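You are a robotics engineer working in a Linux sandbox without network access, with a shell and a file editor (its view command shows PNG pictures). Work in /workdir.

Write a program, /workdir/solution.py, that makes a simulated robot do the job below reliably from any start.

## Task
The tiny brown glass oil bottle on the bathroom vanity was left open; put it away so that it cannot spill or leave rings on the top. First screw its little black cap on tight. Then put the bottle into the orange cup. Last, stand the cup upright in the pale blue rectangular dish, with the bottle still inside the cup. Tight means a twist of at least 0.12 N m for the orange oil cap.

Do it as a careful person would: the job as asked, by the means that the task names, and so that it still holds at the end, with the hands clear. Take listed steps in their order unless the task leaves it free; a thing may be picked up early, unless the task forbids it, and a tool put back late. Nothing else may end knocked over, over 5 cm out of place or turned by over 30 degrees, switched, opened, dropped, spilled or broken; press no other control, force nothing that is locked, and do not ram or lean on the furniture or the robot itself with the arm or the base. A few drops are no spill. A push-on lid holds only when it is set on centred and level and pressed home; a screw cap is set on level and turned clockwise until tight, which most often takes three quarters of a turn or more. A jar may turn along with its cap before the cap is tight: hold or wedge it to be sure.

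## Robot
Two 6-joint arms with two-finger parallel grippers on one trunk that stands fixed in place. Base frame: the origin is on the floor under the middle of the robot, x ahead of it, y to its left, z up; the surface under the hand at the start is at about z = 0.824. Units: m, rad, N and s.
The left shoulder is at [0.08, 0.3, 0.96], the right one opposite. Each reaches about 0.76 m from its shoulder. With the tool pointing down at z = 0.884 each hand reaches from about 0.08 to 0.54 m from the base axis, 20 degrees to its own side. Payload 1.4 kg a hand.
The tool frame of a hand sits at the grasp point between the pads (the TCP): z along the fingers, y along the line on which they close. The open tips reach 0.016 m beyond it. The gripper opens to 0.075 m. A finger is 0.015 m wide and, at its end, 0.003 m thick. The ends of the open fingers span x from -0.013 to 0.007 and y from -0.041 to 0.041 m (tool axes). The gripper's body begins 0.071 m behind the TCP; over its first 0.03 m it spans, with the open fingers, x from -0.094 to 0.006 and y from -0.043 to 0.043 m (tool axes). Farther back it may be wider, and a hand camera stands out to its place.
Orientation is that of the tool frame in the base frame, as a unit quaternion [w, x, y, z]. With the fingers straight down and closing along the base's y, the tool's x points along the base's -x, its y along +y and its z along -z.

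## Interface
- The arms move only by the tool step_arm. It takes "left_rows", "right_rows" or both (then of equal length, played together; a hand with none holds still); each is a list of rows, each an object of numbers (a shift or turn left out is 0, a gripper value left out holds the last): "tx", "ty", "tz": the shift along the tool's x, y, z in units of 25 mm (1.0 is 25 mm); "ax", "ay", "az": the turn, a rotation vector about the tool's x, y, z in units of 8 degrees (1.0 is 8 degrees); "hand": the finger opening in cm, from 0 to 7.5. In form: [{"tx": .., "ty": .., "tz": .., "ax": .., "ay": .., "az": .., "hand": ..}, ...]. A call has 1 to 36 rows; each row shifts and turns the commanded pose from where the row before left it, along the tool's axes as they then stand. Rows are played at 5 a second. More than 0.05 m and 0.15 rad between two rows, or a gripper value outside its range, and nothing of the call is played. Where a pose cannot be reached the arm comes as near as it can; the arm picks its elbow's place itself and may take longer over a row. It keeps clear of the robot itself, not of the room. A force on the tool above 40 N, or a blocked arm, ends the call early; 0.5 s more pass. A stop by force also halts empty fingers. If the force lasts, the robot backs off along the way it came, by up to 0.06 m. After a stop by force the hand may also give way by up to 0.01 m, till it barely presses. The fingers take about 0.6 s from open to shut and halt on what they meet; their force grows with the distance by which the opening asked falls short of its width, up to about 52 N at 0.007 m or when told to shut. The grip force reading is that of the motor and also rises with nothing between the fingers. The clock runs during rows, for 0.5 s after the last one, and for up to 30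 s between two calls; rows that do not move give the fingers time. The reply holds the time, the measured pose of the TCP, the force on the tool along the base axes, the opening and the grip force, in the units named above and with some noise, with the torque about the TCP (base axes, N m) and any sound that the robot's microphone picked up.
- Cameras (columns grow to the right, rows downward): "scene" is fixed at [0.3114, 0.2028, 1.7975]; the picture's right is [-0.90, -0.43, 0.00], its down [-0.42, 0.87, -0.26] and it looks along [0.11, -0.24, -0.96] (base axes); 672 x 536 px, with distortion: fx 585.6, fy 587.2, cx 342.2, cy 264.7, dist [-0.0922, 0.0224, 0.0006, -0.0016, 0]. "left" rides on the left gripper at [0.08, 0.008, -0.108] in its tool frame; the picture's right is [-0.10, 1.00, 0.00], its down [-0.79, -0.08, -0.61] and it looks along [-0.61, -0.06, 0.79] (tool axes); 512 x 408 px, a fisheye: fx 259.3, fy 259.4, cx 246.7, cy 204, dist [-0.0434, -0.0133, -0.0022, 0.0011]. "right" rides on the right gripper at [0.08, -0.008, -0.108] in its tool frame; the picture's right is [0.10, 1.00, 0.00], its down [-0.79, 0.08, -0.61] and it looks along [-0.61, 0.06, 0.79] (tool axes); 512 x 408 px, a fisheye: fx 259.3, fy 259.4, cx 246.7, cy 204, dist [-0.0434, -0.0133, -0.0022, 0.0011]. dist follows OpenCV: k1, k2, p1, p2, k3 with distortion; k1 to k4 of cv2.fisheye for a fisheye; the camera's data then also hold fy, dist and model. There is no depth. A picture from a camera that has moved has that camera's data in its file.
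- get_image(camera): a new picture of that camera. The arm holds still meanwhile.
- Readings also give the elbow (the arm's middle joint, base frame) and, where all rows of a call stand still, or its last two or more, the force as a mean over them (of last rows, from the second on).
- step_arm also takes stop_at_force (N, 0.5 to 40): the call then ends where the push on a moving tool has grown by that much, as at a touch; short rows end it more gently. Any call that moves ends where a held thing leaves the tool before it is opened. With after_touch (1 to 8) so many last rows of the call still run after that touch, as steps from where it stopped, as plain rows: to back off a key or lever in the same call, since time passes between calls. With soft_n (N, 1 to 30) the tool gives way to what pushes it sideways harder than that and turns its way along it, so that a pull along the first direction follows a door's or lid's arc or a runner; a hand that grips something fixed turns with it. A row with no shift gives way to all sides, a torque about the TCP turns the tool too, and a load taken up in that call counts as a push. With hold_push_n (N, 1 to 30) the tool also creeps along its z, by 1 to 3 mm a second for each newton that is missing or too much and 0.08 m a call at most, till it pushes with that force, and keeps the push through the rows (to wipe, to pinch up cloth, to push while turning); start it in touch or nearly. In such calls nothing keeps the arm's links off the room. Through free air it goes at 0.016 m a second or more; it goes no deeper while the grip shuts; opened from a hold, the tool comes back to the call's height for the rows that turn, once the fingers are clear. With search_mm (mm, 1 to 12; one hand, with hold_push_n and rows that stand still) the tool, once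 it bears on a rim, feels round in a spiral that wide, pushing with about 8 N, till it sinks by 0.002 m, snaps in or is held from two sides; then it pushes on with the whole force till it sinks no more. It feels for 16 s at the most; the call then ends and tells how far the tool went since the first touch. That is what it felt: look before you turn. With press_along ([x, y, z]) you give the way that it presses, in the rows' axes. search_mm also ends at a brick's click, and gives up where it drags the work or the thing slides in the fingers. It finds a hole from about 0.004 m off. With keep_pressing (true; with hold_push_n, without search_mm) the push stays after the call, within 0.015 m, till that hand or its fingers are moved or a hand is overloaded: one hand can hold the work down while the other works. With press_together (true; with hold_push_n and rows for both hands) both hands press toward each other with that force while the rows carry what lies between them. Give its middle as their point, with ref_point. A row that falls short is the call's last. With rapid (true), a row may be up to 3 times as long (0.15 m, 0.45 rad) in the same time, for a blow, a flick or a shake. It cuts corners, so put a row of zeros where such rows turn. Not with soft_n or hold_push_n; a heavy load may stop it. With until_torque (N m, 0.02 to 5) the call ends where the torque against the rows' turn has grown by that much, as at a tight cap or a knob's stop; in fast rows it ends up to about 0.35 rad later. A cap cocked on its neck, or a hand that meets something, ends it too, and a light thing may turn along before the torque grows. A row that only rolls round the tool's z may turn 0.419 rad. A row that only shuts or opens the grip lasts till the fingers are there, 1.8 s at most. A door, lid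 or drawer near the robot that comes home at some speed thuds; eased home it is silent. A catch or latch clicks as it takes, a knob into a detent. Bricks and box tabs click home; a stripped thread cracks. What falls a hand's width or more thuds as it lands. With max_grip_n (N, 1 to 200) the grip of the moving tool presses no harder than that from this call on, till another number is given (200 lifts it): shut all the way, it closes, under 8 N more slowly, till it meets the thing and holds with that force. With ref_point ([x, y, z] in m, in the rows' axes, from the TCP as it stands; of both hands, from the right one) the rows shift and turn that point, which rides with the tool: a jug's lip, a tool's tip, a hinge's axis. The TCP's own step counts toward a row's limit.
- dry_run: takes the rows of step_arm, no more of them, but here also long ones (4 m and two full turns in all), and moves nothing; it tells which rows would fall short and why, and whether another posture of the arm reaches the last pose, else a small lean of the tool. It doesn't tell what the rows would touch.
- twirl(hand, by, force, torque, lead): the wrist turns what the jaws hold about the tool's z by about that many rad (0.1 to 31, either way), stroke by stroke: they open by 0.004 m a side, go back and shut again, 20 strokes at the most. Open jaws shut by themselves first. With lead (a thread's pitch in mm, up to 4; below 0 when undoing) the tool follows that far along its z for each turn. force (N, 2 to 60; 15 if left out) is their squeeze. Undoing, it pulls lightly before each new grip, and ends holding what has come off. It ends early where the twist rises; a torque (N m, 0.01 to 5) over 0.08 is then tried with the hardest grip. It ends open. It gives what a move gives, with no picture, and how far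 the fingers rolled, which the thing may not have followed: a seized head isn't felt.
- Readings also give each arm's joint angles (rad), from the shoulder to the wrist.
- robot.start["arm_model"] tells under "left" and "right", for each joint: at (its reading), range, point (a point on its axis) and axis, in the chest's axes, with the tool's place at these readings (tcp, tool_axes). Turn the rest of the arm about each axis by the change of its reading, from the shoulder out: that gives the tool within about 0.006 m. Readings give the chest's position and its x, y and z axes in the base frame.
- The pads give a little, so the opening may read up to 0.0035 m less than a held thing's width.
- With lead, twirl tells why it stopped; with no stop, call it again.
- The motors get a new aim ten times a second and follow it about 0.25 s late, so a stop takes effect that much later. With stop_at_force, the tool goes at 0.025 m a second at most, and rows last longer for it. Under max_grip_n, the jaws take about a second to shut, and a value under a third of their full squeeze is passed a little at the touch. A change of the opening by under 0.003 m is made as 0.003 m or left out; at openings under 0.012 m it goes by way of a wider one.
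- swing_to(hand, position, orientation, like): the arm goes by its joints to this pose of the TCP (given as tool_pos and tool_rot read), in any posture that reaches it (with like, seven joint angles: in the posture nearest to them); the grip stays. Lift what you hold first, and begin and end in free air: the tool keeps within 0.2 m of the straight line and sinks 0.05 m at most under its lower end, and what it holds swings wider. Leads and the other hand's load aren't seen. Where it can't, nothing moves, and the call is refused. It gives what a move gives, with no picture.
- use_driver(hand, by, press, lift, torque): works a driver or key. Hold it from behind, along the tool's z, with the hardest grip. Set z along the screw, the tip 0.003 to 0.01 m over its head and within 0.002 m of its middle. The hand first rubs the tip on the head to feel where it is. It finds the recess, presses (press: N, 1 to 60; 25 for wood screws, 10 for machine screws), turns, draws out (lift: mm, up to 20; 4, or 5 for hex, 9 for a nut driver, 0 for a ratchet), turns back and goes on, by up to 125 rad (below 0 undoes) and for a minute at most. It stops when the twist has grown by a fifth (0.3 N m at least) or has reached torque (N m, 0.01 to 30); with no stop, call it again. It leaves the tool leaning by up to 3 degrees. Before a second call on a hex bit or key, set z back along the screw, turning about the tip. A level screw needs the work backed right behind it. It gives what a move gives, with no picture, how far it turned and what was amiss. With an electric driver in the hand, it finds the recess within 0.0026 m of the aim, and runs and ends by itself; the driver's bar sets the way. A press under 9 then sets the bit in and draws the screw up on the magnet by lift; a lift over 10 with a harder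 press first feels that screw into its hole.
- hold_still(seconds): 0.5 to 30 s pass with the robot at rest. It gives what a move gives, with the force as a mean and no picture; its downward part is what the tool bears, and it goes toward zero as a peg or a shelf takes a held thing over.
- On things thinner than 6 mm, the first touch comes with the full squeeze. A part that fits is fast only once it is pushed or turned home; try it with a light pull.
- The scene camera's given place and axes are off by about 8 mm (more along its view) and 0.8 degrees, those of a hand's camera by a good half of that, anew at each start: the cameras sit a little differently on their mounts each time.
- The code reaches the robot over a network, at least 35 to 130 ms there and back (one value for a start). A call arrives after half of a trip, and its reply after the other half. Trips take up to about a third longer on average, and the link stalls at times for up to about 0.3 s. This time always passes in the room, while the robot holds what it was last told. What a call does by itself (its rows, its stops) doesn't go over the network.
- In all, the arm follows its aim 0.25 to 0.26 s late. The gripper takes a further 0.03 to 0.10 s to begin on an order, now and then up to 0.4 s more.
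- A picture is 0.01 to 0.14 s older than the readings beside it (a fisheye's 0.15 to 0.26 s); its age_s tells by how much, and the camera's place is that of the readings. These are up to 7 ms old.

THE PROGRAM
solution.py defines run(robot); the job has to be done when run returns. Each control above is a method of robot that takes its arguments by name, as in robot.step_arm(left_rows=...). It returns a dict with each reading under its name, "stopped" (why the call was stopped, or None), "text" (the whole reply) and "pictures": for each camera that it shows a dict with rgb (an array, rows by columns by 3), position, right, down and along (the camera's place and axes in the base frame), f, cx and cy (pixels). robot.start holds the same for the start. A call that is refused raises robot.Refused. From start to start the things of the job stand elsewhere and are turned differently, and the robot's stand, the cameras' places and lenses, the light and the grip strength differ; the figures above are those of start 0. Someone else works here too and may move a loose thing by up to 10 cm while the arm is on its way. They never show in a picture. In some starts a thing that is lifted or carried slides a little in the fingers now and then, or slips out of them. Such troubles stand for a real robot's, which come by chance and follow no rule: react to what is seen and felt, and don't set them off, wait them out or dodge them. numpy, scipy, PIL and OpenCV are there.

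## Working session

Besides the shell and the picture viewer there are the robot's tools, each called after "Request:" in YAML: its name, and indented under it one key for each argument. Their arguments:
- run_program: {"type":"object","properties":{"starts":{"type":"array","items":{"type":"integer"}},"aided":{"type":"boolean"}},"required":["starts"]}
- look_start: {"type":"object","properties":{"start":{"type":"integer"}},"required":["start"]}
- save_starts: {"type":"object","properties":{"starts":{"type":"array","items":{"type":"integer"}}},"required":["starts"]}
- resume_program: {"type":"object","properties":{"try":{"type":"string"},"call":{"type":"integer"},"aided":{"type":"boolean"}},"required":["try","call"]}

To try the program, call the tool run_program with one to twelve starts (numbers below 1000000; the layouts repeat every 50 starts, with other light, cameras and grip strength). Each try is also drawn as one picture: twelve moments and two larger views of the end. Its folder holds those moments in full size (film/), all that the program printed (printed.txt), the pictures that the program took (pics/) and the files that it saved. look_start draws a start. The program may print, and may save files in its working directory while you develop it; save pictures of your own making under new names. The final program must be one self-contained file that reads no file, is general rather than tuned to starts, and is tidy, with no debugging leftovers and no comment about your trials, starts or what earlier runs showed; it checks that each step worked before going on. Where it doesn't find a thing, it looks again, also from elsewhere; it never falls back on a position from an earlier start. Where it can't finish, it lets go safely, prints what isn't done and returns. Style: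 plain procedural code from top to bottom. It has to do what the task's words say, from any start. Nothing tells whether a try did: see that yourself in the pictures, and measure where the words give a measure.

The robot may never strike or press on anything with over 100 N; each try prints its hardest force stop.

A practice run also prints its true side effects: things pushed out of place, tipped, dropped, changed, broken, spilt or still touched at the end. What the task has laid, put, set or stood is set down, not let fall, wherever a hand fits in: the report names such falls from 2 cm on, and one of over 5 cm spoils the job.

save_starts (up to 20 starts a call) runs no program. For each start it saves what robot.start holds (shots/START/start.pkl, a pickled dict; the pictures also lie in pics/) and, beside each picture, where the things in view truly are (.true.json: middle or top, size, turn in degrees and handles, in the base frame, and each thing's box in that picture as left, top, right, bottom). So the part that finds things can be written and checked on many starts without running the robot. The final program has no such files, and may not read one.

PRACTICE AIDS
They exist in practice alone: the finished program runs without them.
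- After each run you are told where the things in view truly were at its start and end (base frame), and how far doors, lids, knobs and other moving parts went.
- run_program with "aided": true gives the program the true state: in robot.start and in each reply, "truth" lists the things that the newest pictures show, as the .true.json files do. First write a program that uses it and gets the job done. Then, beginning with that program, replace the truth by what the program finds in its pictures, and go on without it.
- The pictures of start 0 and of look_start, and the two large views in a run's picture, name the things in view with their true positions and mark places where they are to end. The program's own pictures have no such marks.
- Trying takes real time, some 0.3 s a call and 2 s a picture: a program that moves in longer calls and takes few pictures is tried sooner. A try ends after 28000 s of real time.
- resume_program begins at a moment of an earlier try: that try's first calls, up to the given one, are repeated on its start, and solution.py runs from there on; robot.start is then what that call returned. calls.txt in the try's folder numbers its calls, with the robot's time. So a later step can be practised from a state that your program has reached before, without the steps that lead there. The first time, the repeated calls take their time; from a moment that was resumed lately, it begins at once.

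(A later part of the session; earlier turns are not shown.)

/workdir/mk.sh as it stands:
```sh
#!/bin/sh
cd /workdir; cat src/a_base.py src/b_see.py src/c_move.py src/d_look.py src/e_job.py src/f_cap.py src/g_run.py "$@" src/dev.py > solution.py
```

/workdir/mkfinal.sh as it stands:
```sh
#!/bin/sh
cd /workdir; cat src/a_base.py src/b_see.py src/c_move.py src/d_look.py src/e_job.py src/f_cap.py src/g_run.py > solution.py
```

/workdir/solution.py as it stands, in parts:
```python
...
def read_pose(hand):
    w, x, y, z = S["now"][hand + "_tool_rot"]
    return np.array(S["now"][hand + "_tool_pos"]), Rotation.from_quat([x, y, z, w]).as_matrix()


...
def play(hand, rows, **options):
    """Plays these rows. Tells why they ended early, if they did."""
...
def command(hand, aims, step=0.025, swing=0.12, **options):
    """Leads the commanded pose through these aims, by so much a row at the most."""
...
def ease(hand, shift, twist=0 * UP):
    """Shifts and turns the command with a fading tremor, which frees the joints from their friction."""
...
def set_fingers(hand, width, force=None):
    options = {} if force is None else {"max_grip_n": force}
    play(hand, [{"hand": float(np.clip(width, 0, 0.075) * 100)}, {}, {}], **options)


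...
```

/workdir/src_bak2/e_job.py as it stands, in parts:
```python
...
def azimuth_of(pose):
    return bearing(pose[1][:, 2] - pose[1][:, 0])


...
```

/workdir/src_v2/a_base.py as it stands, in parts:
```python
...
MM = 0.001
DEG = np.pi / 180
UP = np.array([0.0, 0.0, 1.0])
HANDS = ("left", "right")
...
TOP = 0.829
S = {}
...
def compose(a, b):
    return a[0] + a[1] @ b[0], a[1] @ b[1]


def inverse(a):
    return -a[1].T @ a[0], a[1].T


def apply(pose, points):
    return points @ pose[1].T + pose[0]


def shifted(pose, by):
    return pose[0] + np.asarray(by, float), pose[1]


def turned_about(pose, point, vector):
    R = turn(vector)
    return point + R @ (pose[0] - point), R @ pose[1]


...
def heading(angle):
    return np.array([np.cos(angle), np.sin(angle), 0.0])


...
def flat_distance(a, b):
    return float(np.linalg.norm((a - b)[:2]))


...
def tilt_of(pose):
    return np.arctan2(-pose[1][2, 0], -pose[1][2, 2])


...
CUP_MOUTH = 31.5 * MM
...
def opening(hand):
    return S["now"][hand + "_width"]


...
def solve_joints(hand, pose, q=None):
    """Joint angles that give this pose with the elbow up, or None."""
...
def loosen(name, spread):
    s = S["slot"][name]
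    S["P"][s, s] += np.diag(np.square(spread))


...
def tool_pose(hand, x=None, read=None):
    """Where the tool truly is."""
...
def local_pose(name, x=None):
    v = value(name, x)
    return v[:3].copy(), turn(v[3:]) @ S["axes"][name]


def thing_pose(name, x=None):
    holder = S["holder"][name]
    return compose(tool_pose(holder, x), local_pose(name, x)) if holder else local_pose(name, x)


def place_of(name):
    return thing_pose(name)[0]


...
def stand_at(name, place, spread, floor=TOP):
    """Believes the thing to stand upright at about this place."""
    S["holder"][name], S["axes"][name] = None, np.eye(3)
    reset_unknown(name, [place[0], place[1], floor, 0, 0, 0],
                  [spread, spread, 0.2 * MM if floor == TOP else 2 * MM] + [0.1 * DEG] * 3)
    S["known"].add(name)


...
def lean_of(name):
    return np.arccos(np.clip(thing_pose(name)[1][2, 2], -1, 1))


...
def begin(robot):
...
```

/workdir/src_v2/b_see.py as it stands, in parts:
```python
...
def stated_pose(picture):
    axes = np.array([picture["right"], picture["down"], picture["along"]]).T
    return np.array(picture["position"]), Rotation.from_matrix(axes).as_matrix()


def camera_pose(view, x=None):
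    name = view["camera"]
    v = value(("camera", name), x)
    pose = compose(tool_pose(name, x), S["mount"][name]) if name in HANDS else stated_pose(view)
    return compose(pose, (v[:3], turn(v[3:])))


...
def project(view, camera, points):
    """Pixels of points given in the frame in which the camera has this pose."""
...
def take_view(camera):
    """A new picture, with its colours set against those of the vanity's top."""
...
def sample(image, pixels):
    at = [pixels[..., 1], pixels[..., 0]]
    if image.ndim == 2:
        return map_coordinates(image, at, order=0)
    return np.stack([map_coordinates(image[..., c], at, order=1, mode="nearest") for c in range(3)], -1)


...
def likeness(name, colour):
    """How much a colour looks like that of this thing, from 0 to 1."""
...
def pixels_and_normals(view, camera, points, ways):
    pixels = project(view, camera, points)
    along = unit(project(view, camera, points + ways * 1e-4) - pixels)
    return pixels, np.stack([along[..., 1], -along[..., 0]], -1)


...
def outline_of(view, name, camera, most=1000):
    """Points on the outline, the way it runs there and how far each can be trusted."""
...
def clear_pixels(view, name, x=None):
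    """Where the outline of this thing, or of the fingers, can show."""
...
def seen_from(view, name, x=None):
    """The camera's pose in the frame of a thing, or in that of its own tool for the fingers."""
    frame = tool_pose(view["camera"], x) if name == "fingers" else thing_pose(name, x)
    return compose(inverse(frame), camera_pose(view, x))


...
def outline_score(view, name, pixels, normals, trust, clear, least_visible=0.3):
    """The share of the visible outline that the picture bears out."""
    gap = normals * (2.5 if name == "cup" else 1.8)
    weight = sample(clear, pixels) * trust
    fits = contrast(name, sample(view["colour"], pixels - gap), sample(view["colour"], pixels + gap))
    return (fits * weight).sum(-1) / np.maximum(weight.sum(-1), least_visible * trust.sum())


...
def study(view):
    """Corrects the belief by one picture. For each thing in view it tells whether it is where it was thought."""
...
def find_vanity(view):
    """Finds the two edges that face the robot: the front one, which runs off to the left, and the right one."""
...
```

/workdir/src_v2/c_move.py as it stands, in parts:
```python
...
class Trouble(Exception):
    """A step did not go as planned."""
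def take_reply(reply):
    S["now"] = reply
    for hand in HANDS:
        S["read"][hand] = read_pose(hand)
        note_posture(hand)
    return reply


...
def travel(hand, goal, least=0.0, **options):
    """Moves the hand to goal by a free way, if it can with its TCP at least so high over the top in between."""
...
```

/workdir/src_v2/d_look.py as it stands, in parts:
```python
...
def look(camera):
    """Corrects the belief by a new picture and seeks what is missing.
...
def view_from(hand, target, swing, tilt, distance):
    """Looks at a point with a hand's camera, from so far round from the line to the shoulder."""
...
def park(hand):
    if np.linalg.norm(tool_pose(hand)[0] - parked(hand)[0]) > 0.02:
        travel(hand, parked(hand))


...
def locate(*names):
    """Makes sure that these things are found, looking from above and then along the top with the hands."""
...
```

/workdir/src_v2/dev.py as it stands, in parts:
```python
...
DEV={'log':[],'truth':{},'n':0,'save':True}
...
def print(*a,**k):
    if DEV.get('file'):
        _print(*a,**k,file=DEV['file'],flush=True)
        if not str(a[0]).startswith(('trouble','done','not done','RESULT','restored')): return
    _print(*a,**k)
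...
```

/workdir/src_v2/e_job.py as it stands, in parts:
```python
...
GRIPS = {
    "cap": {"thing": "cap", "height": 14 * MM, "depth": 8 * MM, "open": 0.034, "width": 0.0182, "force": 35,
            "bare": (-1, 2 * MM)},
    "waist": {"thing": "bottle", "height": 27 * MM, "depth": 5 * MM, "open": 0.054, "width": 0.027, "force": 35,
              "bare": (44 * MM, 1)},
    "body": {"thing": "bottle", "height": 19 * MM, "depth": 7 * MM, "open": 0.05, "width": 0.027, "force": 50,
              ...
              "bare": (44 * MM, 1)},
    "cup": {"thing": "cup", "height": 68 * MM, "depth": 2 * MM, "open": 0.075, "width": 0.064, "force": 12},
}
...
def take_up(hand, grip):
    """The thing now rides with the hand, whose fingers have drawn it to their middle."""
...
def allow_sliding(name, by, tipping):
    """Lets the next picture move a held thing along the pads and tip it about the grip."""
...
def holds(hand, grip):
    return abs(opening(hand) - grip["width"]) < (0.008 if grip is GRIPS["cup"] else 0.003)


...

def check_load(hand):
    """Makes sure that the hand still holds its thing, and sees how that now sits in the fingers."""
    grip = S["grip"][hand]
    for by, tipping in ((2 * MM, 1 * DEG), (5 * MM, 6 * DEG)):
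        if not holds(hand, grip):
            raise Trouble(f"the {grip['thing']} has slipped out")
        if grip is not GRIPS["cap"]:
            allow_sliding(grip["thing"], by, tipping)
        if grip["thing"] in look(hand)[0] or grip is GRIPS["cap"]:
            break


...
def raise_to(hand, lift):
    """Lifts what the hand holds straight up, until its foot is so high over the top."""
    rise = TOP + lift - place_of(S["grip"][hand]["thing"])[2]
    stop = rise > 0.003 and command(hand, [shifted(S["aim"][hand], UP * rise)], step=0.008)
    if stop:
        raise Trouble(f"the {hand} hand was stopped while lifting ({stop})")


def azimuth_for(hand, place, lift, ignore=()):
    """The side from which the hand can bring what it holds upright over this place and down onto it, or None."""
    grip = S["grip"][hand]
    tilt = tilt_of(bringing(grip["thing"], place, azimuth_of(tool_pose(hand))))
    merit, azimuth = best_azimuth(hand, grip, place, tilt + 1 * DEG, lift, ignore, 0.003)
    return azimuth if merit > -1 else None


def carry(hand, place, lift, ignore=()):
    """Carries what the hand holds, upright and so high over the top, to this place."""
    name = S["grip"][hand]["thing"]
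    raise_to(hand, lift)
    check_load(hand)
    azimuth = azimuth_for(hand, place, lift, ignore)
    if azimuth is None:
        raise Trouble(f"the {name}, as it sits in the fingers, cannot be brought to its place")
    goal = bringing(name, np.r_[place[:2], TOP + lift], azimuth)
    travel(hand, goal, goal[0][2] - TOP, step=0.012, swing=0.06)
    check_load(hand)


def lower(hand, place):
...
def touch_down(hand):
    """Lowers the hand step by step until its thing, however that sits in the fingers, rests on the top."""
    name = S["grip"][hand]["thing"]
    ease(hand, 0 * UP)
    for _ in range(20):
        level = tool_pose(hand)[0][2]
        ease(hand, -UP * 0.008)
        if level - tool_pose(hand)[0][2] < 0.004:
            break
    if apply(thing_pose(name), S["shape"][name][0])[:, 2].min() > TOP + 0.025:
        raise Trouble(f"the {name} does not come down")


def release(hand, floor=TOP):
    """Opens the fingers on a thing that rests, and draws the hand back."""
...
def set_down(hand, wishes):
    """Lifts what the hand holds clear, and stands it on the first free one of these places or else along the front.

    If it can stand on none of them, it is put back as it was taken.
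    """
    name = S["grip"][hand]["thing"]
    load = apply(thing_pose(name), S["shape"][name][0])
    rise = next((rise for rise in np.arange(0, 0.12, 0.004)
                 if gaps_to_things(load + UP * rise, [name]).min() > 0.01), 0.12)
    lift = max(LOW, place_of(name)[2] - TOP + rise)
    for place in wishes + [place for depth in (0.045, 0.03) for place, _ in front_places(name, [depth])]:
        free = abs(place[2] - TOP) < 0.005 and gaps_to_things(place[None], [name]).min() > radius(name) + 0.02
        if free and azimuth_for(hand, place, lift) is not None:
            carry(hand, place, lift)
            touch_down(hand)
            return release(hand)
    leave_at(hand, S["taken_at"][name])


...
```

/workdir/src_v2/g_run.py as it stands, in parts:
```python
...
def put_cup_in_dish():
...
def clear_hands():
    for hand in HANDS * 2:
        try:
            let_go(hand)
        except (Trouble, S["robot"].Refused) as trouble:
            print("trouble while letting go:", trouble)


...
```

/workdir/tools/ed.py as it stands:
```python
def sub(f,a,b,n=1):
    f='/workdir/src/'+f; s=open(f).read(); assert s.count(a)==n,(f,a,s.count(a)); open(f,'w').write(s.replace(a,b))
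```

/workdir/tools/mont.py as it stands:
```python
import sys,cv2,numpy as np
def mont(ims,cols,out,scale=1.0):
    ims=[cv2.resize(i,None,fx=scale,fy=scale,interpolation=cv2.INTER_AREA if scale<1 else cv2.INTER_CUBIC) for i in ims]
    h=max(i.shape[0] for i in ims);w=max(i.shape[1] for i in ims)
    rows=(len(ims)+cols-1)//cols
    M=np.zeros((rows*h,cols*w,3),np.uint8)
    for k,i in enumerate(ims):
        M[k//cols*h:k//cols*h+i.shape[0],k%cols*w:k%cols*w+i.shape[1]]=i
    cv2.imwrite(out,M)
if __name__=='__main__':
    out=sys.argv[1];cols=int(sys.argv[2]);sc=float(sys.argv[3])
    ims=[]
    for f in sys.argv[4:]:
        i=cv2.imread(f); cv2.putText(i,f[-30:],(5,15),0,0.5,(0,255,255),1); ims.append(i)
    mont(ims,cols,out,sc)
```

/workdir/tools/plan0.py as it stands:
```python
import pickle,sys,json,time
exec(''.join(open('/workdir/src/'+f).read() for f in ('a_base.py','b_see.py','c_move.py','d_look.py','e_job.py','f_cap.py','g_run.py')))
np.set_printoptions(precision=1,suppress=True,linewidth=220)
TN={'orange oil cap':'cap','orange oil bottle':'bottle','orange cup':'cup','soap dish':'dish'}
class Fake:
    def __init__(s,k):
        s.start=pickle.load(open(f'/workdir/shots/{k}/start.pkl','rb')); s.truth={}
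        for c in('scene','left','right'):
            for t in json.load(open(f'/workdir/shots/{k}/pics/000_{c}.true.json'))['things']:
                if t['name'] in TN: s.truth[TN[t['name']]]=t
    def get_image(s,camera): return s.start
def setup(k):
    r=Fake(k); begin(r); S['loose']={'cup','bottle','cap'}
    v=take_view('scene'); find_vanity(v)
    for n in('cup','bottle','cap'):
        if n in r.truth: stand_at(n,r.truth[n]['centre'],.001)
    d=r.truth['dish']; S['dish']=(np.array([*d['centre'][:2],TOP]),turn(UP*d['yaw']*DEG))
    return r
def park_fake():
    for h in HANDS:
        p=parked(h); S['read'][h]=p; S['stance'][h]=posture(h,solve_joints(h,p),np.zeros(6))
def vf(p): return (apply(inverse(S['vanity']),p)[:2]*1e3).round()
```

```bash
cd /workdir && cat > tools/held.py <<'E'
"""Offline replay of the held-cup pictures of run 037 start 630739."""
exec(open('/workdir/tools/plan0.py').read())
from PIL import Image
D='/workdir/runs/037_start630739/pics/'
class R:
    start=pickle.load(open('/workdir/shots/630739/start.pkl','rb')); queue=[]
    def get_image(s,camera): return {'pictures':{camera:s.pic}}
rob=R(); begin(rob); S['now']=dict(S['now'])
def load(n,width,cam='right'):
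    p=json.load(open(f'{D}{n:03d}_{cam}.json')); p['rgb']=np.array(Image.open(f'{D}{n:03d}_{cam}.png').convert('RGB')); rob.pic=p
    if cam in HANDS:
        pose=compose(stated_pose(p),inverse(S['mount'][cam])); q=solve_joints(cam,pose)
        x,y,z,w=Rotation.from_matrix(pose[1]).as_quat()
        take_reply(dict(S['now'],**{cam+'_tool_pos':list(pose[0]),cam+'_tool_rot':[w,x,y,z],cam+'_joint angles':list(np.insert(q,2,0)),cam+'_width':width}))
def come_to_rest(h): pass
rob.pic=R.start['pictures']['scene']; find_vanity(take_view('scene'))
stand_at('cup',[.526,.124],.003); S['loose']=set()
def show(tag,o=None):
    f,A=local_pose('cup') if S['holder']['cup'] else thing_pose('cup'); p=thing_pose('cup')
    g=apply(inverse((f,A)),UP*.002)*1e3 if S['holder']['cup'] else 0
    print(tag,o,'foot z %.1f lean %.1f'%((p[0][2]-TOP)*1e3,lean_of('cup')/DEG),'grip point on cup',g)
for n in (25,28,32): load(n,.075); look('right')
loosen('cup',[.003,.003,0,0,0,0])
for n in (254,260,264): load(n,.075); show(n,look('right'))
load(264,.064); take_up('right',GRIPS['cup']); show('taken')
_fit=fit_outlines
def fit_outlines(*a):
    o=_fit(*a); print('    ',{k:np.round(v,2).tolist() for k,v in o[2].items()}); return o
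if __name__=='__main__':
  for n in (268,273,279,284):
    load(n,.064); t=time.time()
    try: check_load('right'); show(n,'%.1fs'%(time.time()-t))
    except Trouble as e: show(n,e)
E
python3 tools/held.py
```

```text
254 ({'cup', 'fingers'}, set()) foot z -0.0 lean 0.0 grip point on cup 0
260 ({'cup', 'fingers'}, set()) foot z -0.0 lean 0.0 grip point on cup 0
264 ({'cup', 'fingers'}, set()) foot z -0.0 lean 0.0 grip point on cup 0
taken None foot z 0.0 lean 0.2 grip point on cup [ 0.6  0.5 66.5]
     {'fingers': [0.79, 0.65], 'cup': [0.86, 0.75]}
268 0.8s foot z 3.9 lean 1.9 grip point on cup [ 2.   1.7 65.4]
     {'fingers': [0.78, 0.63], 'cup': [0.44, 0.76]}
     {'fingers': [0.79, 0.65]}
     {'fingers': [0.78, 0.62], 'cup': [0.43, 0.77]}
     {'fingers': [0.79, 0.65]}
273 1.8s foot z 3.9 lean 1.8 grip point on cup [ 2.1  1.8 65.2]
     {'fingers': [0.71, 0.64], 'cup': [0.41, 0.82]}
     {'fingers': [0.76, 0.65]}
     {'fingers': [0.57, 0.78], 'cup': [0.43, 0.9]}
     {'fingers': [0.76, 0.65]}
279 2.3s foot z 31.9 lean 2.1 grip point on cup [ 2.2  1.8 65.1]
     {'fingers': [0.75, 0.7], 'cup': [0.22, 0.67]}
     {'fingers': [0.79, 0.66]}
     {'fingers': [0.8, 0.63], 'cup': [0.05, 0.76]}
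     {'fingers': [0.79, 0.66]}
284 2.8s foot z 33.7 lean 0.7 grip point on cup [ 2.2  1.8 65. ]
```

```bash
cd /workdir && cat > /tmp/h2.py <<'E'
__name__='x'
exec(open('/workdir/tools/held.py').read())
from scipy.optimize import differential_evolution
load(268,.064); check_load('right'); base=local_pose('cup'); ims=[]
for n in (268,273,279,284):
    load(n,.064); view=take_view('right'); cam=seen_from(view,'fingers'); clear=clear_pixels(view,'cup')
    def P(v): return shifted(turned_about(turned_about(base,UP*.002,[0,v[0]*DEG,0]),UP*.002,np.cross([0,1,0],base[1][:,2])*v[1]*DEG),[v[2]*MM,v[4]*MM,v[3]*MM])
    def f(v):
        eye=compose(inverse(P(v)),cam); pts,ways,trust=outline_of(view,'cup',eye,80); px,nn=pixels_and_normals(view,eye,pts,ways)
        return -outline_score(view,'cup',px,nn,trust,clear,.5)
    o=differential_evolution(f,[(-90,90) if n==284 else (-30,30),(-15,15),(-30,30),(-30,30),(-6,6)],seed=0,maxiter=60,popsize=20,polish=False)
    p=P(o.x); w=compose(tool_pose('right'),p)
    print(n,'tip,roll,x,z,y',o.x,'score %.2f'%-o.fun,'grip pt',apply(inverse(p),UP*.002)*1e3,'lowest %.1f'%((apply(w,S['shape']['cup'][0])[:,2].min()-TOP)*1e3),'lean %.0f'%(np.arccos(w[1][2,2])/DEG))
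    eye=compose(inverse(p),cam); im=view['rgb'][...,::-1].copy()
    for u in project(view,eye,outline_of(view,'cup',eye)[0]): cv2.circle(im,tuple(np.round(u).astype(int).tolist()),0,(0,255,0))
    ims.append(im[20:280,140:380])
cv2.imwrite('/tmp/f3.png',cv2.resize(np.hstack(ims),None,fx=1.4,fy=1.4))
E
python3 /tmp/h2.py | tail -4
```

```text
268 tip,roll,x,z,y [ 8.2 -0.1 -4.  10.2  0.9] score 0.98 grip pt [-5.2 -6.1 68.3] lowest -4.1 lean 10
273 tip,roll,x,z,y [ 1.1  0.6 -2.8  3.7  1. ] score 0.81 grip pt [-0.6 -2.1 66. ] lowest 2.0 lean 3
279 tip,roll,x,z,y [ 3.8  2.7 18.7 19.8  1.7] score 0.87 grip pt [ 0.  -0.2 92.6] lowest 2.3 lean 6
284 tip,roll,x,z,y [-88.7   5.9   1.3  21.3  -0.4] score 0.91 grip pt [11.9 13.7 80. ] lowest 47.7 lean 88
```

View /tmp/f3.png

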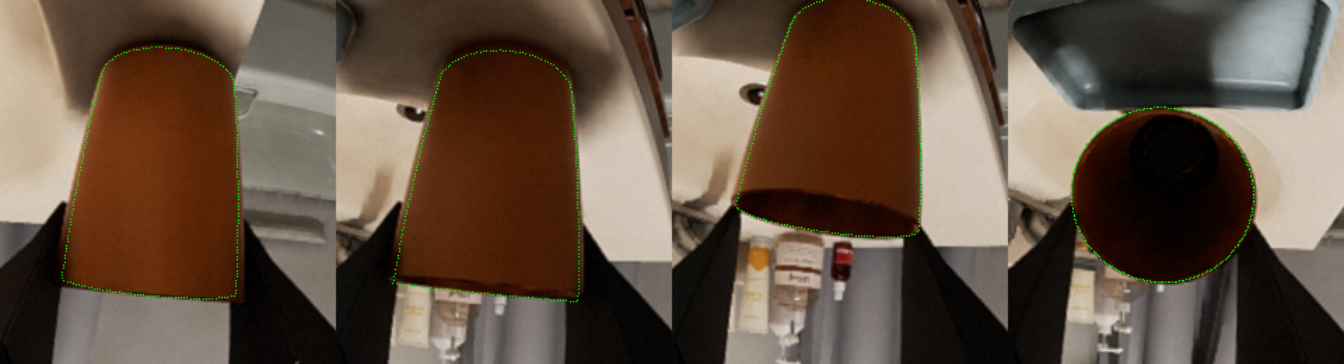

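```bash
cd /workdir; cat > exp/x12.py <<'E'

def run(robot):
    import pickle
    class F: start=pickle.load(open('/workdir/shots/630739/start.pkl','rb'))
    begin(F); S['robot']=robot; take_reply(robot.start); S['aim']={h:read_pose(h) for h in HANDS}
    h='right'
    def rep(tag):
        robot.get_image(camera=h); t=DEV['truth'].get('cup',{}); n=S['now']
        print('RESULT',tag,'tool z %.1f'%(read_pose(h)[0][2]*1e3),'w',n[h+'_width'],'f',n[h+'_finger_force'],'cup',t.get('centre'),t.get('tilt'))
    rep('as found')
    z0=read_pose(h)[0][2]
    def up_down(tag):
        command(h,[shifted(S['aim'][h],UP*.02)],step=.008); rep(tag+' up'); play(h,[{}]*15); rep(tag+' later')
        command(h,[shifted(S['aim'][h],-UP*.02)],step=.006); ease(h,0*UP)
    up_down('as found')
    for force in (12,6,20,30,50):
        set_fingers(h,.075); ease(h,UP*(z0-.004-read_pose(h)[0][2])); set_fingers(h,0,force); rep(f'{force} shut'); up_down(str(force))
    set_fingers(h,.075); command(h,[shifted(S['aim'][h],UP*.06)],step=.008)
E
./mk.sh exp/x12.py; sed -n '228,240p' runs/037_start630739/calls.txt | tr '\n' ';'
```

```text
228 436.4 s step_arm;229 437.5 s step_arm;230 438.3 s step_arm;231 438.4 s get_image;232 442.3 s step_arm;233 443.2 s step_arm;234 444.0 s step_arm;235 444.1 s get_image;236 445.0 s step_arm;237 445.1 s get_image;238 445.5 s get_image;239 448.4 s step_arm;240 449.2 s step_arm;
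```

Request:
resume_program:
  try: "037_start630739"
  call: 236
  aided: true

```text
start 630739: the program ran to its end; ended at 542 s after 59 calls; force stops 0; side effects: none; picture: runs/039_start630739/film.png
truly, at the start (base frame, m): orange oil bottle middle [0.475, 0.03, 0.858], turned -100.0 degrees; orange cup middle [0.526, 0.124, 0.872], turned 129.0 degrees; soap dish middle [0.393, -0.147, 0.839], turned -52.0 degrees; curling iron switch middle [0.429, -0.347, 0.866], slid to 0.0 (shut 0.0, open 0.012); curling iron middle [0.473, -0.391, 0.843], turned -45.0 degrees; water spray trigger middle [0.572, -0.31, 0.96], turned to -0.0 degrees (shut 0.0, open 22.0); hair dryer cord middle [0.397, -0.437, 0.927]; curling iron cord middle [0.489, -0.341, 0.719]; curling iron clamp middle [0.506, -0.424, 0.861], turned to -0.0 degrees (shut 0.0, open 20.0); water spray bottle middle [0.601, -0.327, 0.917], turned -120.0 degrees; orange oil cap middle [0.608, 0.17, 0.837], turned -45.0 degrees; glass ring dish middle [0.417, -0.481, 0.985], turned -45.0 degrees; fuchsia lipstick cap middle [0.343, -0.484, 1.02], turned -45.0 degrees; beard wash bottle middle [0.681, -0.295, 0.899], turned -155.0 degrees; beard wash pump middle [0.678, -0.288, 0.997], slid to -0.0 (shut 0.0, open 0.014); coil hair tie middle [0.358, -0.53, 0.974], turned -5.0 degrees
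truly, at the end (base frame, m): orange oil bottle middle [0.423, -0.02, 0.862], turned -122.0 degrees; orange cup middle [0.415, -0.014, 0.872], turned 95.0 degrees; soap dish middle [0.393, -0.147, 0.839], turned -52.0 degrees; orange oil cap middle [0.423, -0.02, 0.891], turned -81.0 degrees; water spray trigger middle [0.572, -0.31, 0.96], turned to -0.0 degrees (shut 0.0, open 22.0); curling iron switch middle [0.429, -0.347, 0.866], slid to 0.0 (shut 0.0, open 0.012); sink stopper middle [0.668, -0.057, 0.711], slid to 0.0 (shut 0.0, open 0.006); water spray bottle middle [0.601, -0.327, 0.917], turned -120.0 degrees; cold sink handle middle [0.74, -0.198, 0.888], turned to 0.0 degrees (shut 0.0, open 70.0); beard wash pump middle [0.678, -0.288, 0.997], slid to -0.0 (shut 0.0, open 0.014); beard wash bottle middle [0.681, -0.295, 0.899], turned -155.0 degrees; curling iron middle [0.473, -0.391, 0.843], turned -45.0 degrees; curling iron cord middle [0.489, -0.341, 0.719]; coil hair tie middle [0.366, -0.429, 0.974], turned 35.0 degrees; hair dryer cord middle [0.397, -0.437, 0.927]; hot sink handle middle [0.827, -0.111, 0.888], turned to 0.0 degrees (shut 0.0, open 70.0)
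truly, parts that move: curling iron switch slides from 0 (shut) to 12 (open) mm: 0 at the start, 0 to 0 on the way, 0 at the end; water spray trigger turns from 0 (shut) to 22 (open) degrees: -0 at the start, -0 to -0 on the way, -0 at the end; curling iron clamp turns from 0 (shut) to 20 (open) degrees: -0 at the start, -0 to -0 on the way, -0 at the end; beard wash pump slides from 0 (shut) to 14 (open) mm: -0 at the start, -0 to -0 on the way, -0 at the end; toilet flush lever turns from 0 (shut) to 32 (open) degrees: -0 at the start, -0 to -0 on the way, -0 at the end; black claw clip jaw turns from 0 (shut) to 45 (open) degrees: -0 at the start, -0 to -0 on the way, -0 at the end; sink stopper slides from 0 (shut) to 6 (open) mm: 0 at the start, 0 to 0 on the way, 0 at the end; cold sink handle turns from 0 (shut) to 70 (open) degrees: 0 at the start, 0 to 0 on the way, 0 at the end
RESULT as found tool z 896.6 w 0.0657 f 10.4 cup [0.418, -0.012, 0.872] 0
RESULT as found up tool z 911.3 w 0.0657 f 9.6 cup [0.414, -0.016, 0.886] 1
RESULT as found later tool z 912.0 w 0.0657 f 10.1 cup [0.414, -0.016, 0.887] 0
RESULT 12 shut tool z 900.1 w 0.066 f 13.6 cup [0.415, -0.012, 0.872] 0
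RESULT 12 up tool z 903.9 w 0.066 f 13.7 cup [0.41, -0.018, 0.875] 2
RESULT 12 later tool z 904.3 w 0.066 f 13.2 cup [0.41, -0.017, 0.875] 2
RESULT 6 shut tool z 891.4 w 0.0654 f 6.1 cup [0.417, -0.012, 0.872] 1
RESULT 6 up tool z 896.5 w 0.0654 f 6.4 cup [0.412, -0.017, 0.876] 2
RESULT 6 later tool z 896.9 w 0.0654 f 5.8 cup [0.412, -0.017, 0.877] 2
RESULT 20 shut tool z 890.8 w 0.0651 f 19.6 cup [0.417, -0.012, 0.872] 0
RESULT 20 up tool z 898.9 w 0.0651 f 19.7 cup [0.412, -0.016, 0.879] 2
RESULT 20 later tool z 899.2 w 0.0651 f 20.0 cup [0.413, -0.016, 0.88] 1
RESULT 30 shut tool z 893.4 w 0.0648 f 29.4 cup [0.416, -0.012, 0.872] 0
RESULT 30 up tool z 900.0 w 0.0648 f 28.5 cup [0.41, -0.018, 0.878] 2
RESULT 30 later tool z 900.3 w 0.0648 f 29.0 cup [0.41, -0.018, 0.878] 2
RESULT 50 shut tool z 892.2 w 0.0648 f 51.0 cup [0.415, -0.013, 0.872] 0
RESULT 50 up tool z 898.2 w 0.0648 f 50.6 cup [0.411, -0.017, 0.877] 2
RESULT 50 later tool z 898.4 w 0.0648 f 50.9 cup [0.411, -0.017, 0.877] 2
```

```bash
cd /workdir && python3 - <<'E'
import sys; sys.path.insert(0,'tools')
from ed import sub
sub('e_job.py','"width": 0.064, "force": 12}','"width": 0.064, "force": 25}')
sub('e_job.py','''def check_load(hand):
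    """Makes sure that the hand still holds its thing, and sees how that now sits in the fingers."""
    grip = S["grip"][hand]
    for by, tipping in ((2 * MM, 1 * DEG), (5 * MM, 6 * DEG)):
        if not holds(hand, grip):
            raise Trouble(f"the {grip['thing']} has slipped out")
        if grip is not GRIPS["cap"]:
            allow_sliding(grip["thing"], by, tipping)
        if grip["thing"] in look(hand)[0] or grip is GRIPS["cap"]:
            break
''','''def see_load(hand):
    """Makes sure that the hand still holds its thing, and sees how that sits. Tells whether it sits as gripped."""
    grip = S["grip"][hand]
    name = grip["thing"]
    for by, tipping in ((2 * MM, 1 * DEG), (5 * MM, 6 * DEG)):
        if not holds(hand, grip):
            raise Trouble(f"the {name} has slipped out")
        if name != "cap":
            allow_sliding(name, by, tipping)
        if name in look(hand)[0] or name == "cap":
            return apply(inverse(local_pose(name)), UP * grip["depth"])[2] < grip["height"] + 0.008
    return False


def check_load(hand):
    """Looks at what the hand holds. A cup that has slid is stood down on the spot, to be gripped anew."""
    if not see_load(hand) and S["grip"][hand] is GRIPS["cup"]:
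        touch_down(hand)
        release(hand)
        raise Trouble("the cup has slid in the fingers")
''')
sub('e_job.py','''def carry(hand, place, lift, ignore=()):
    """Carries what the hand holds, upright and so high over the top, to this place."""
    name = S["grip"][hand]["thing"]
    raise_to(hand, lift)
    check_load(hand)
    azimuth = azimuth_for(hand, place, lift, ignore)
''','''def carry(hand, place, lift, ignore=(), check=check_load):
    """Carries what the hand holds, upright and so high over the top, to this place."""
    name = S["grip"][hand]["thing"]
    raise_to(hand, lift)
    check(hand)
    azimuth = azimuth_for(hand, place, lift, ignore)
''')
sub('e_job.py','''    travel(hand, goal, goal[0][2] - TOP, step=0.012, swing=0.06)
    check_load(hand)
''','''    travel(hand, goal, goal[0][2] - TOP, step=0.012, swing=0.06)
    check(hand)
''')
sub('e_job.py','''            carry(hand, place, lift)
            touch_down(hand)
''','''            carry(hand, place, lift, check=see_load)
            touch_down(hand)
''')
sub('e_job.py','''step=0.012, swing=0.06)
    check_load(hand)
    touch_down(hand)
''','''step=0.012, swing=0.06)
    see_load(hand)
    touch_down(hand)
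''')
sub('e_job.py','''        level = tool_pose(hand)[0][2]
        ease(hand, -UP * 0.008)
        if level - tool_pose(hand)[0][2] < 0.004:
            break
    if apply(thing_pose(name), S["shape"][name][0])[:, 2].min() > TOP + 0.025:
''','''        level = tool_pose(hand)[0][2]
        ease(hand, -UP * 0.008)
        gap = apply(thing_pose(name), S["shape"][name][0])[:, 2].min() - TOP
        if level - tool_pose(hand)[0][2] < 0.004 or gap < -0.006:
            break
    if gap > 0.035:
''')
E
grep -n "check_load\|see_load" src/*.py | cut -c1-110
python3 - <<'E'
import glob,json,numpy as np,os
for d in sorted(glob.glob('/workdir/runs/03[237]_*')):
    fs=sorted(f for f in glob.glob(d+'/pics/*.json') if 'true' not in f and 'scene' not in f); out=[]
    for a,b in zip(fs,fs[1:]):
        na,nb=(os.path.basename(x)[:-5].split('_') for x in(a,b))
        if na[1]==nb[1] and int(nb[0])-int(na[0])==2 and np.linalg.norm(np.subtract(json.load(open(a))['position'],json.load(open(b))['position']))<.001: out.append('_'.join(na))
    if out: print(os.path.basename(d),out,'last',os.path.basename(fs[-1]))
E
cat > /tmp/h3.py <<'E'
__name__='x'
exec(open('/workdir/tools/held.py').read())
def fit_outlines(*a): return _fit(*a)
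for n in (268,273,279,284):
    load(n,.065); show(n,see_load('right'))
E
python3 /tmp/h3.py | tail -4
```

```text
src/e_job.py:146:def see_load(hand):
src/e_job.py:160:def check_load(hand):
src/e_job.py:162:    if not see_load(hand) and S["grip"][hand] is GRIPS["cup"]:
src/e_job.py:193:def carry(hand, place, lift, ignore=(), check=check_load):
src/e_job.py:246:    see_load(hand)
src/e_job.py:281:            carry(hand, place, lift, check=see_load)
src/f_cap.py:90:    check_load("left")
src/f_cap.py:92:    check_load("left")
src/f_cap.py:163:    check_load("left")
032_start41 ['061_right'] last 315_right.json
033_start44 ['269_right'] last 278_right.json
037_start109491 ['059_right'] last 335_right.json
037_start187397 ['054_left', '059_left'] last 297_right.json
037_start630739 ['273_right', '279_right', '284_right'] last 553_right.json
037_start882531 ['096_right'] last 317_right.json
037_start926121 ['057_right'] last 292_right.json
268 True foot z 3.9 lean 1.9 grip point on cup [ 2.   1.7 65.5]
273 False foot z 3.9 lean 1.8 grip point on cup [ 2.1  1.7 65.3]
279 False foot z 31.9 lean 2.1 grip point on cup [ 2.   1.7 65.3]
284 False foot z 33.7 lean 0.7 grip point on cup [ 2.   1.7 65.3]
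```

```bash
cd /workdir && (cd runs/033_start44/pics && python3 ../../../tools/mont.py /tmp/f4.png 4 0.6 $(ls *_right.png | tail -8 | head -7)); cat > exp/x13.py <<'E'

_see=see_load; X={'n':0}
def see_load(h):
    high=place_of('cup')[2]>TOP+.022; over=flat_distance(place_of('cup'),S['dish'][0])<.02
    t=DEV['truth']
    def slide(by):
        p=read_pose(h); z=place_of('cup')[2]-TOP
        ease(h,-UP*(z+.002)); set_fingers(h,.073); ease(h,UP*by); set_fingers(h,0,25); X['n']+=1; print('RESULT slid by',by)
    if X['n']==0 and not high: slide(.013)
    elif X['n']==1 and high and not over: slide(.022); ease(h,UP*.008)
    elif X['n']==2 and over: X['n']+=1; print('RESULT unseen over dish'); return False
    o=_see(h); print('RESULT see',o,'foot %.0f'%((place_of('cup')[2]-TOP)*1e3),t['cup']['centre'],t['cup']['tilt']); return o
def run(robot):
    import pickle
    class F: start=pickle.load(open('/workdir/shots/630739/start.pkl','rb'))
    begin(F); S['robot']=robot; take_reply(robot.start); S['aim']={h:read_pose(h) for h in HANDS}
    S['done']|={'cap on','cap tight','bottle in cup'}; S['loose']={'cup'}
    find_vanity(take_view('scene')); locate('cup')
    for h,v in (('left',[(0,25,.25),(-15,50,.24)]),('right',[(0,25,.25),(-20,40,.24),(8,45,.22)])):
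        for a in v: view_from(h,place_of('cup')+UP*.03,*a)
        park(h)
    find_vanity(take_view('scene')); S['dish']=None; locate('dish')
    for _ in range(6):
        try:
            put_cup_in_dish(); print('done'); return
        except (Trouble,robot.Refused) as e: print('trouble:',e); clear_hands(); t=DEV['truth']['cup']; print('RESULT cup',t['centre'],t['tilt'])
E
./mk.sh exp/x13.py
```

```text
(no output)
```

View /tmp/f4.png

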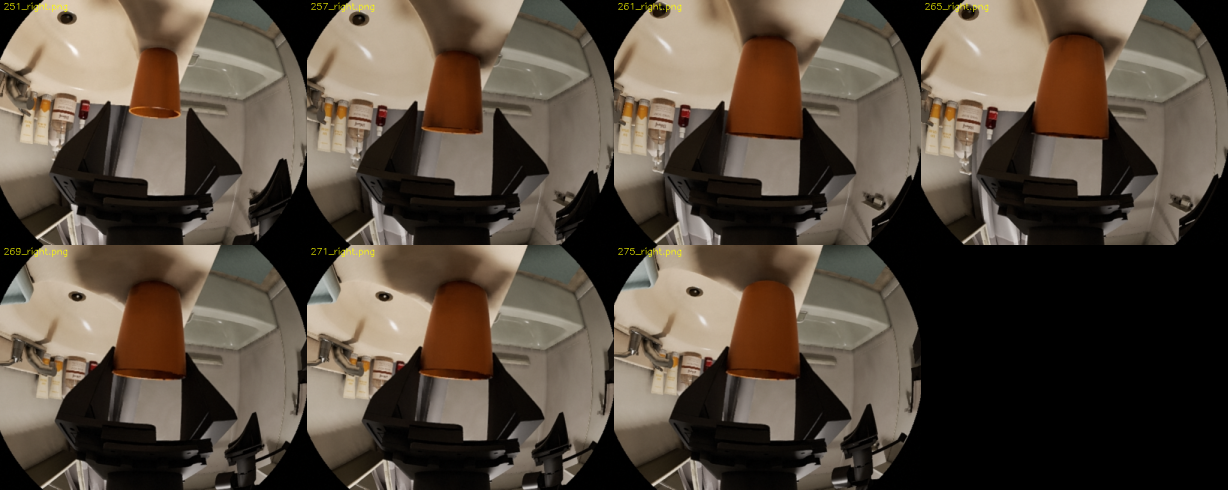

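Request:
resume_program:
  try: "037_start630739"
  call: 210
  aided: true

```text
start 630739: the program ran to its end; ended at 608 s after 119 calls; force stops 0; side effects: none; picture: runs/040_start630739/film.png
truly, at the start (base frame, m): orange oil bottle middle [0.475, 0.03, 0.858], turned -100.0 degrees; orange cup middle [0.526, 0.124, 0.872], turned 129.0 degrees; soap dish middle [0.393, -0.147, 0.839], turned -52.0 degrees; curling iron switch middle [0.429, -0.347, 0.866], slid to 0.0 (shut 0.0, open 0.012); curling iron middle [0.473, -0.391, 0.843], turned -45.0 degrees; water spray trigger middle [0.572, -0.31, 0.96], turned to -0.0 degrees (shut 0.0, open 22.0); hair dryer cord middle [0.397, -0.437, 0.927]; curling iron cord middle [0.489, -0.341, 0.719]; curling iron clamp middle [0.506, -0.424, 0.861], turned to -0.0 degrees (shut 0.0, open 20.0); water spray bottle middle [0.601, -0.327, 0.917], turned -120.0 degrees; orange oil cap middle [0.608, 0.17, 0.837], turned -45.0 degrees; glass ring dish middle [0.417, -0.481, 0.985], turned -45.0 degrees; fuchsia lipstick cap middle [0.343, -0.484, 1.02], turned -45.0 degrees; beard wash bottle middle [0.681, -0.295, 0.899], turned -155.0 degrees; beard wash pump middle [0.678, -0.288, 0.997], slid to -0.0 (shut 0.0, open 0.014); coil hair tie middle [0.358, -0.53, 0.974], turned -5.0 degrees
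truly, at the end (base frame, m): orange oil bottle middle [0.407, -0.144, 0.867], turned -121.0 degrees; orange cup middle [0.399, -0.148, 0.877], turned 94.0 degrees; soap dish middle [0.393, -0.147, 0.839], turned -52.0 degrees; coil hair tie middle [0.366, -0.429, 0.974], turned 35.0 degrees; fuchsia lipstick middle [0.343, -0.484, 0.995], turned -45.0 degrees; hair dryer cord middle [0.397, -0.437, 0.927]; fuchsia lipstick cap middle [0.343, -0.484, 1.02], turned -45.0 degrees; curling iron switch middle [0.429, -0.347, 0.866], slid to 0.0 (shut 0.0, open 0.012); orange oil cap middle [0.407, -0.144, 0.896], turned -79.0 degrees; glass ring dish middle [0.417, -0.481, 0.985], turned -45.0 degrees; coil hair tie middle [0.358, -0.53, 0.974], turned -5.0 degrees; curling iron middle [0.473, -0.391, 0.843], turned -45.0 degrees; curling iron clamp middle [0.506, -0.424, 0.861], turned to -0.0 degrees (shut 0.0, open 20.0); black claw clip middle [0.409, -0.57, 0.989], turned -30.0 degrees; water spray trigger middle [0.572, -0.31, 0.96], turned to -0.0 degrees (shut 0.0, open 22.0); coil hair tie middle [0.468, -0.539, 0.974], turned -45.0 degrees
truly, parts that move: curling iron switch slides from 0 (shut) to 12 (open) mm: 0 at the start, 0 to 0 on the way, 0 at the end; water spray trigger turns from 0 (shut) to 22 (open) degrees: -0 at the start, -0 to -0 on the way, -0 at the end; curling iron clamp turns from 0 (shut) to 20 (open) degrees: -0 at the start, -0 to -0 on the way, -0 at the end; beard wash pump slides from 0 (shut) to 14 (open) mm: -0 at the start, -0 to -0 on the way, -0 at the end; toilet flush lever turns from 0 (shut) to 32 (open) degrees: -0 at the start, -0 to -0 on the way, -0 at the end; black claw clip jaw turns from 0 (shut) to 45 (open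) degrees: -0 at the start, -0 to -0 on the way, -0 at the end; sink stopper slides from 0 (shut) to 6 (open) mm: 0 at the start, 0 to 0 on the way, 0 at the end; cold sink handle turns from 0 (shut) to 70 (open) degrees: 0 at the start, 0 to 0 on the way, 0 at the end
RESULT slid by 0.013
RESULT see True foot 23 [0.523, 0.121, 0.872] 0
trouble: the right hand was stopped on its way (stopped in row 1 (right hand): the held thing left the tool; the commanded pose is now the measured one)
RESULT cup [0.536, 0.142, 0.872] 0
RESULT see True foot 1 [0.532, 0.142, 0.872] 1
RESULT see True foot 4 [0.421, -0.004, 0.873] 2
RESULT slid by 0.022
trouble: the cup has slipped out
RESULT cup [0.418, -0.005, 0.872] 0
RESULT see True foot 22 [0.413, -0.01, 0.892] 2
RESULT unseen over dish
trouble: the cup has slid in the fingers
RESULT cup [0.399, -0.148, 0.877] 0
done
```

```bash
cd /workdir && grep -n -A3 "RESULT slid by 0.013" runs/040_start630739/dev.txt | cut -c1-170; n=$(grep -A1 "RESULT slid by 0.013" runs/040_start630739/dev.txt | grep -o 'pic[0-9]*' | tr -d pic); python3 - <<E
import cv2
n=$n
ims=[cv2.imread('/workdir/runs/040_start630739/o%03d.jpg'%k)[40:560,280:760] for k in (n-1,n,n+1)]
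cv2.imwrite('/tmp/f5.png',cv2.resize(cv2.hconcat(ims),None,fx=.8,fy=.8))
E
python3 - <<'E'
import glob,re,numpy as np
V=[]
for f in sorted(glob.glob('/workdir/runs/0[23]*/dev.txt')):
    if int(f.split('/')[-2][:3])<24: continue
    grip=None; incarry=False
    for l in open(f):
        m=re.match(r"> grasp \['(\w+)', '(\w+)'",l)
        if m: hand,grip=m.groups()
        if l.startswith('> '): incarry=l.startswith('> carry')
        m=re.match(r" pic\d+ (left|right) .*cup:([\d.]+)/",l)
        if incarry and m and grip=='cup': V.append(float(m.group(2)))
print(len(V),np.percentile(V,[0,1,2,5,10,25,50,90]))
E
```

```text
22:RESULT slid by 0.013
23- pic13 right fingers:1.00/0.54 cup:0.52/0.83 |   cup[-4.1 -0.5 22.8]t1/0 0.1s
24-RESULT see True foot 23 [0.523, 0.121, 0.872] 0
25-   !! 48 step_arm ['stopped in row 1 (right hand): the held thing left the tool; the commanded pose is now the measured one']
263 [0.52   0.5424 0.5648 0.62   0.65   0.72   0.85   0.96  ]
```

View /tmp/f5.png

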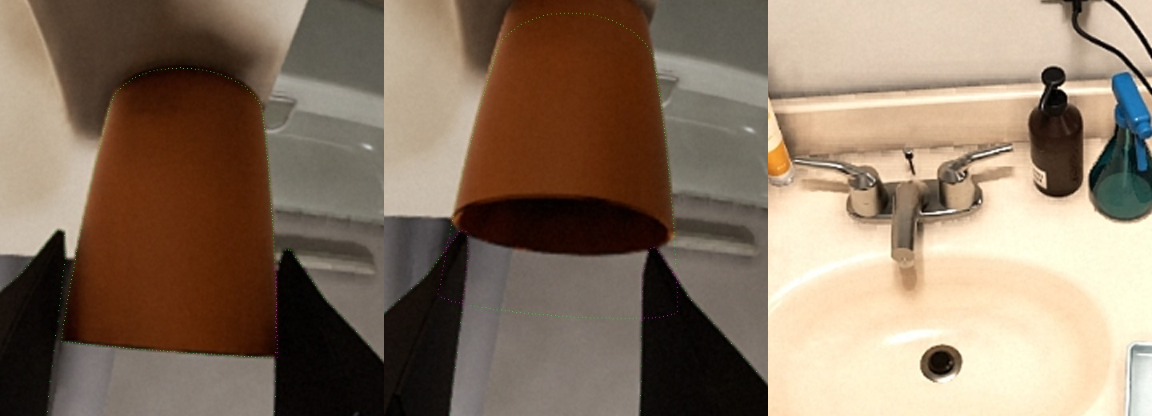

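```bash
cd /workdir && python3 - <<'E'
import sys; sys.path.insert(0,'tools')
from ed import sub
sub('e_job.py','''    """Makes sure that the hand still holds its thing, and sees how that sits. Tells whether it sits as gripped."""
''','''    """Makes sure that the hand still holds its thing, and sees how that now sits in the fingers."""
''')
sub('e_job.py','''            return apply(inverse(local_pose(name)), UP * grip["depth"])[2] < grip["height"] + 0.008
    return False


def check_load(hand):
    """Looks at what the hand holds. A cup that has slid is stood down on the spot, to be gripped anew."""
    if not see_load(hand) and S["grip"][hand] is GRIPS["cup"]:
''','''            break


def cup_has_slid(view):
    """Whether, in the picture of the hand that holds it, the cup's wall no longer reaches above the gripped point."""
    pose = tool_pose(view["camera"])
    wall = [UP * 0.007 - heading(azimuth_of(pose) + angle) * CUP_MOUTH for angle in np.arange(-25, 26, 5) * DEG]
    pixels = project(view, camera_pose(view), apply(pose, UP * GRIPS["cup"]["depth"]) + np.array(wall))
    return likeness("cup", sample(view["colour"], pixels)).mean() < 0.3


def check_load(hand):
    """Looks at what the hand holds. A cup that has slid is stood down on the spot, to be gripped anew."""
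    see_load(hand)
    if S["grip"][hand] is GRIPS["cup"] and cup_has_slid(take_view(hand)):
''')
E
cat > tools/wall.py <<'E'
"""Orange share of the held cup's near wall at several heights over the gripped point, on logged pictures (mount from the fingers)."""
exec(open('/workdir/tools/plan0.py').read())
import glob
class R:
    def get_image(s,camera): return s.reply
for f in sys.argv[1:]:
    L=pickle.load(open(f,'rb')); rob=R(); rob.start=L[0][2] if 'arm_model' in L[0][2] and L[0][2].get('pictures') else pickle.load(open('/workdir/shots/630739/start.pkl','rb')); begin(rob); out=[]; n={'left':0,'right':0}
    for name,k,r in L[1:]:
        if name=='step_arm': take_reply(r)
        if name=='get_image' and k['camera'] in HANDS:
            h=k['camera']; rob.reply=r; held=.058<opening(h)<.07 and S['now'][h+'_finger_force']>5
            if held or n[h]<3:
                view=take_view(h); n[h]+=1; study(view)
            if held:
                pose=tool_pose(h); v=[]
                for up in (0,7,12,16,22):
                    wall=[UP*up*MM-heading(azimuth_of(pose)+a)*CUP_MOUTH for a in np.arange(-25,26,5)*DEG]
                    v.append(likeness('cup',sample(view['colour'],project(view,camera_pose(view),apply(pose,UP*.002)+np.array(wall)))).mean())
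                print(f.split('/')[-2],h,'%.0f'%(tilt_of(pose)/DEG),*['%.2f'%x for x in v],flush=True)
E
ls runs/02[1-5]*/log.pkl runs/031*/log.pkl runs/040*/log.pkl | timeout 500 xargs -P 4 -n 8 python3 tools/wall.py > /tmp/wall.txt 2>/tmp/wall.err; tail -3 /tmp/wall.err; wc -l /tmp/wall.txt; grep ^040 /tmp/wall.txt; grep -v ^040 /tmp/wall.txt | python3 -c "
import sys,numpy as np
L=[l.split() for l in sys.stdin]; A=np.array([l[3:] for l in L],float); print(np.percentile(A,[0,1,5,50,95],axis=0).round(2))
for i in np.argsort(A[:,1])[:6]: print(*L[i])"
```

```text
338 /tmp/wall.txt
040_start630739 right 44 0.00 0.00 0.00 0.00 0.00
040_start630739 left 45 1.00 1.00 1.00 1.00 0.01
040_start630739 left 45 1.00 1.00 0.98 0.98 0.00
040_start630739 right 41 1.00 1.00 1.00 1.00 0.01
[[0.86 0.75 0.66 0.   0.  ]
 [0.98 0.89 0.88 0.02 0.  ]
 [1.   1.   1.   0.58 0.  ]
 [1.   1.   1.   1.   0.  ]
 [1.   1.   1.   1.   0.8 ]]
031_start162 right 44 1.00 0.75 0.83 0.00 0.00
031_start162 right 43 1.00 0.81 0.66 0.00 0.00
022_start10 left 41 0.86 0.84 0.81 0.79 0.00
022_start10 left 42 0.88 0.86 0.86 0.70 0.00
022_start10 left 43 0.95 0.94 0.93 0.81 0.00
021_start5 left 47 0.98 0.96 0.95 0.91 0.00
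```

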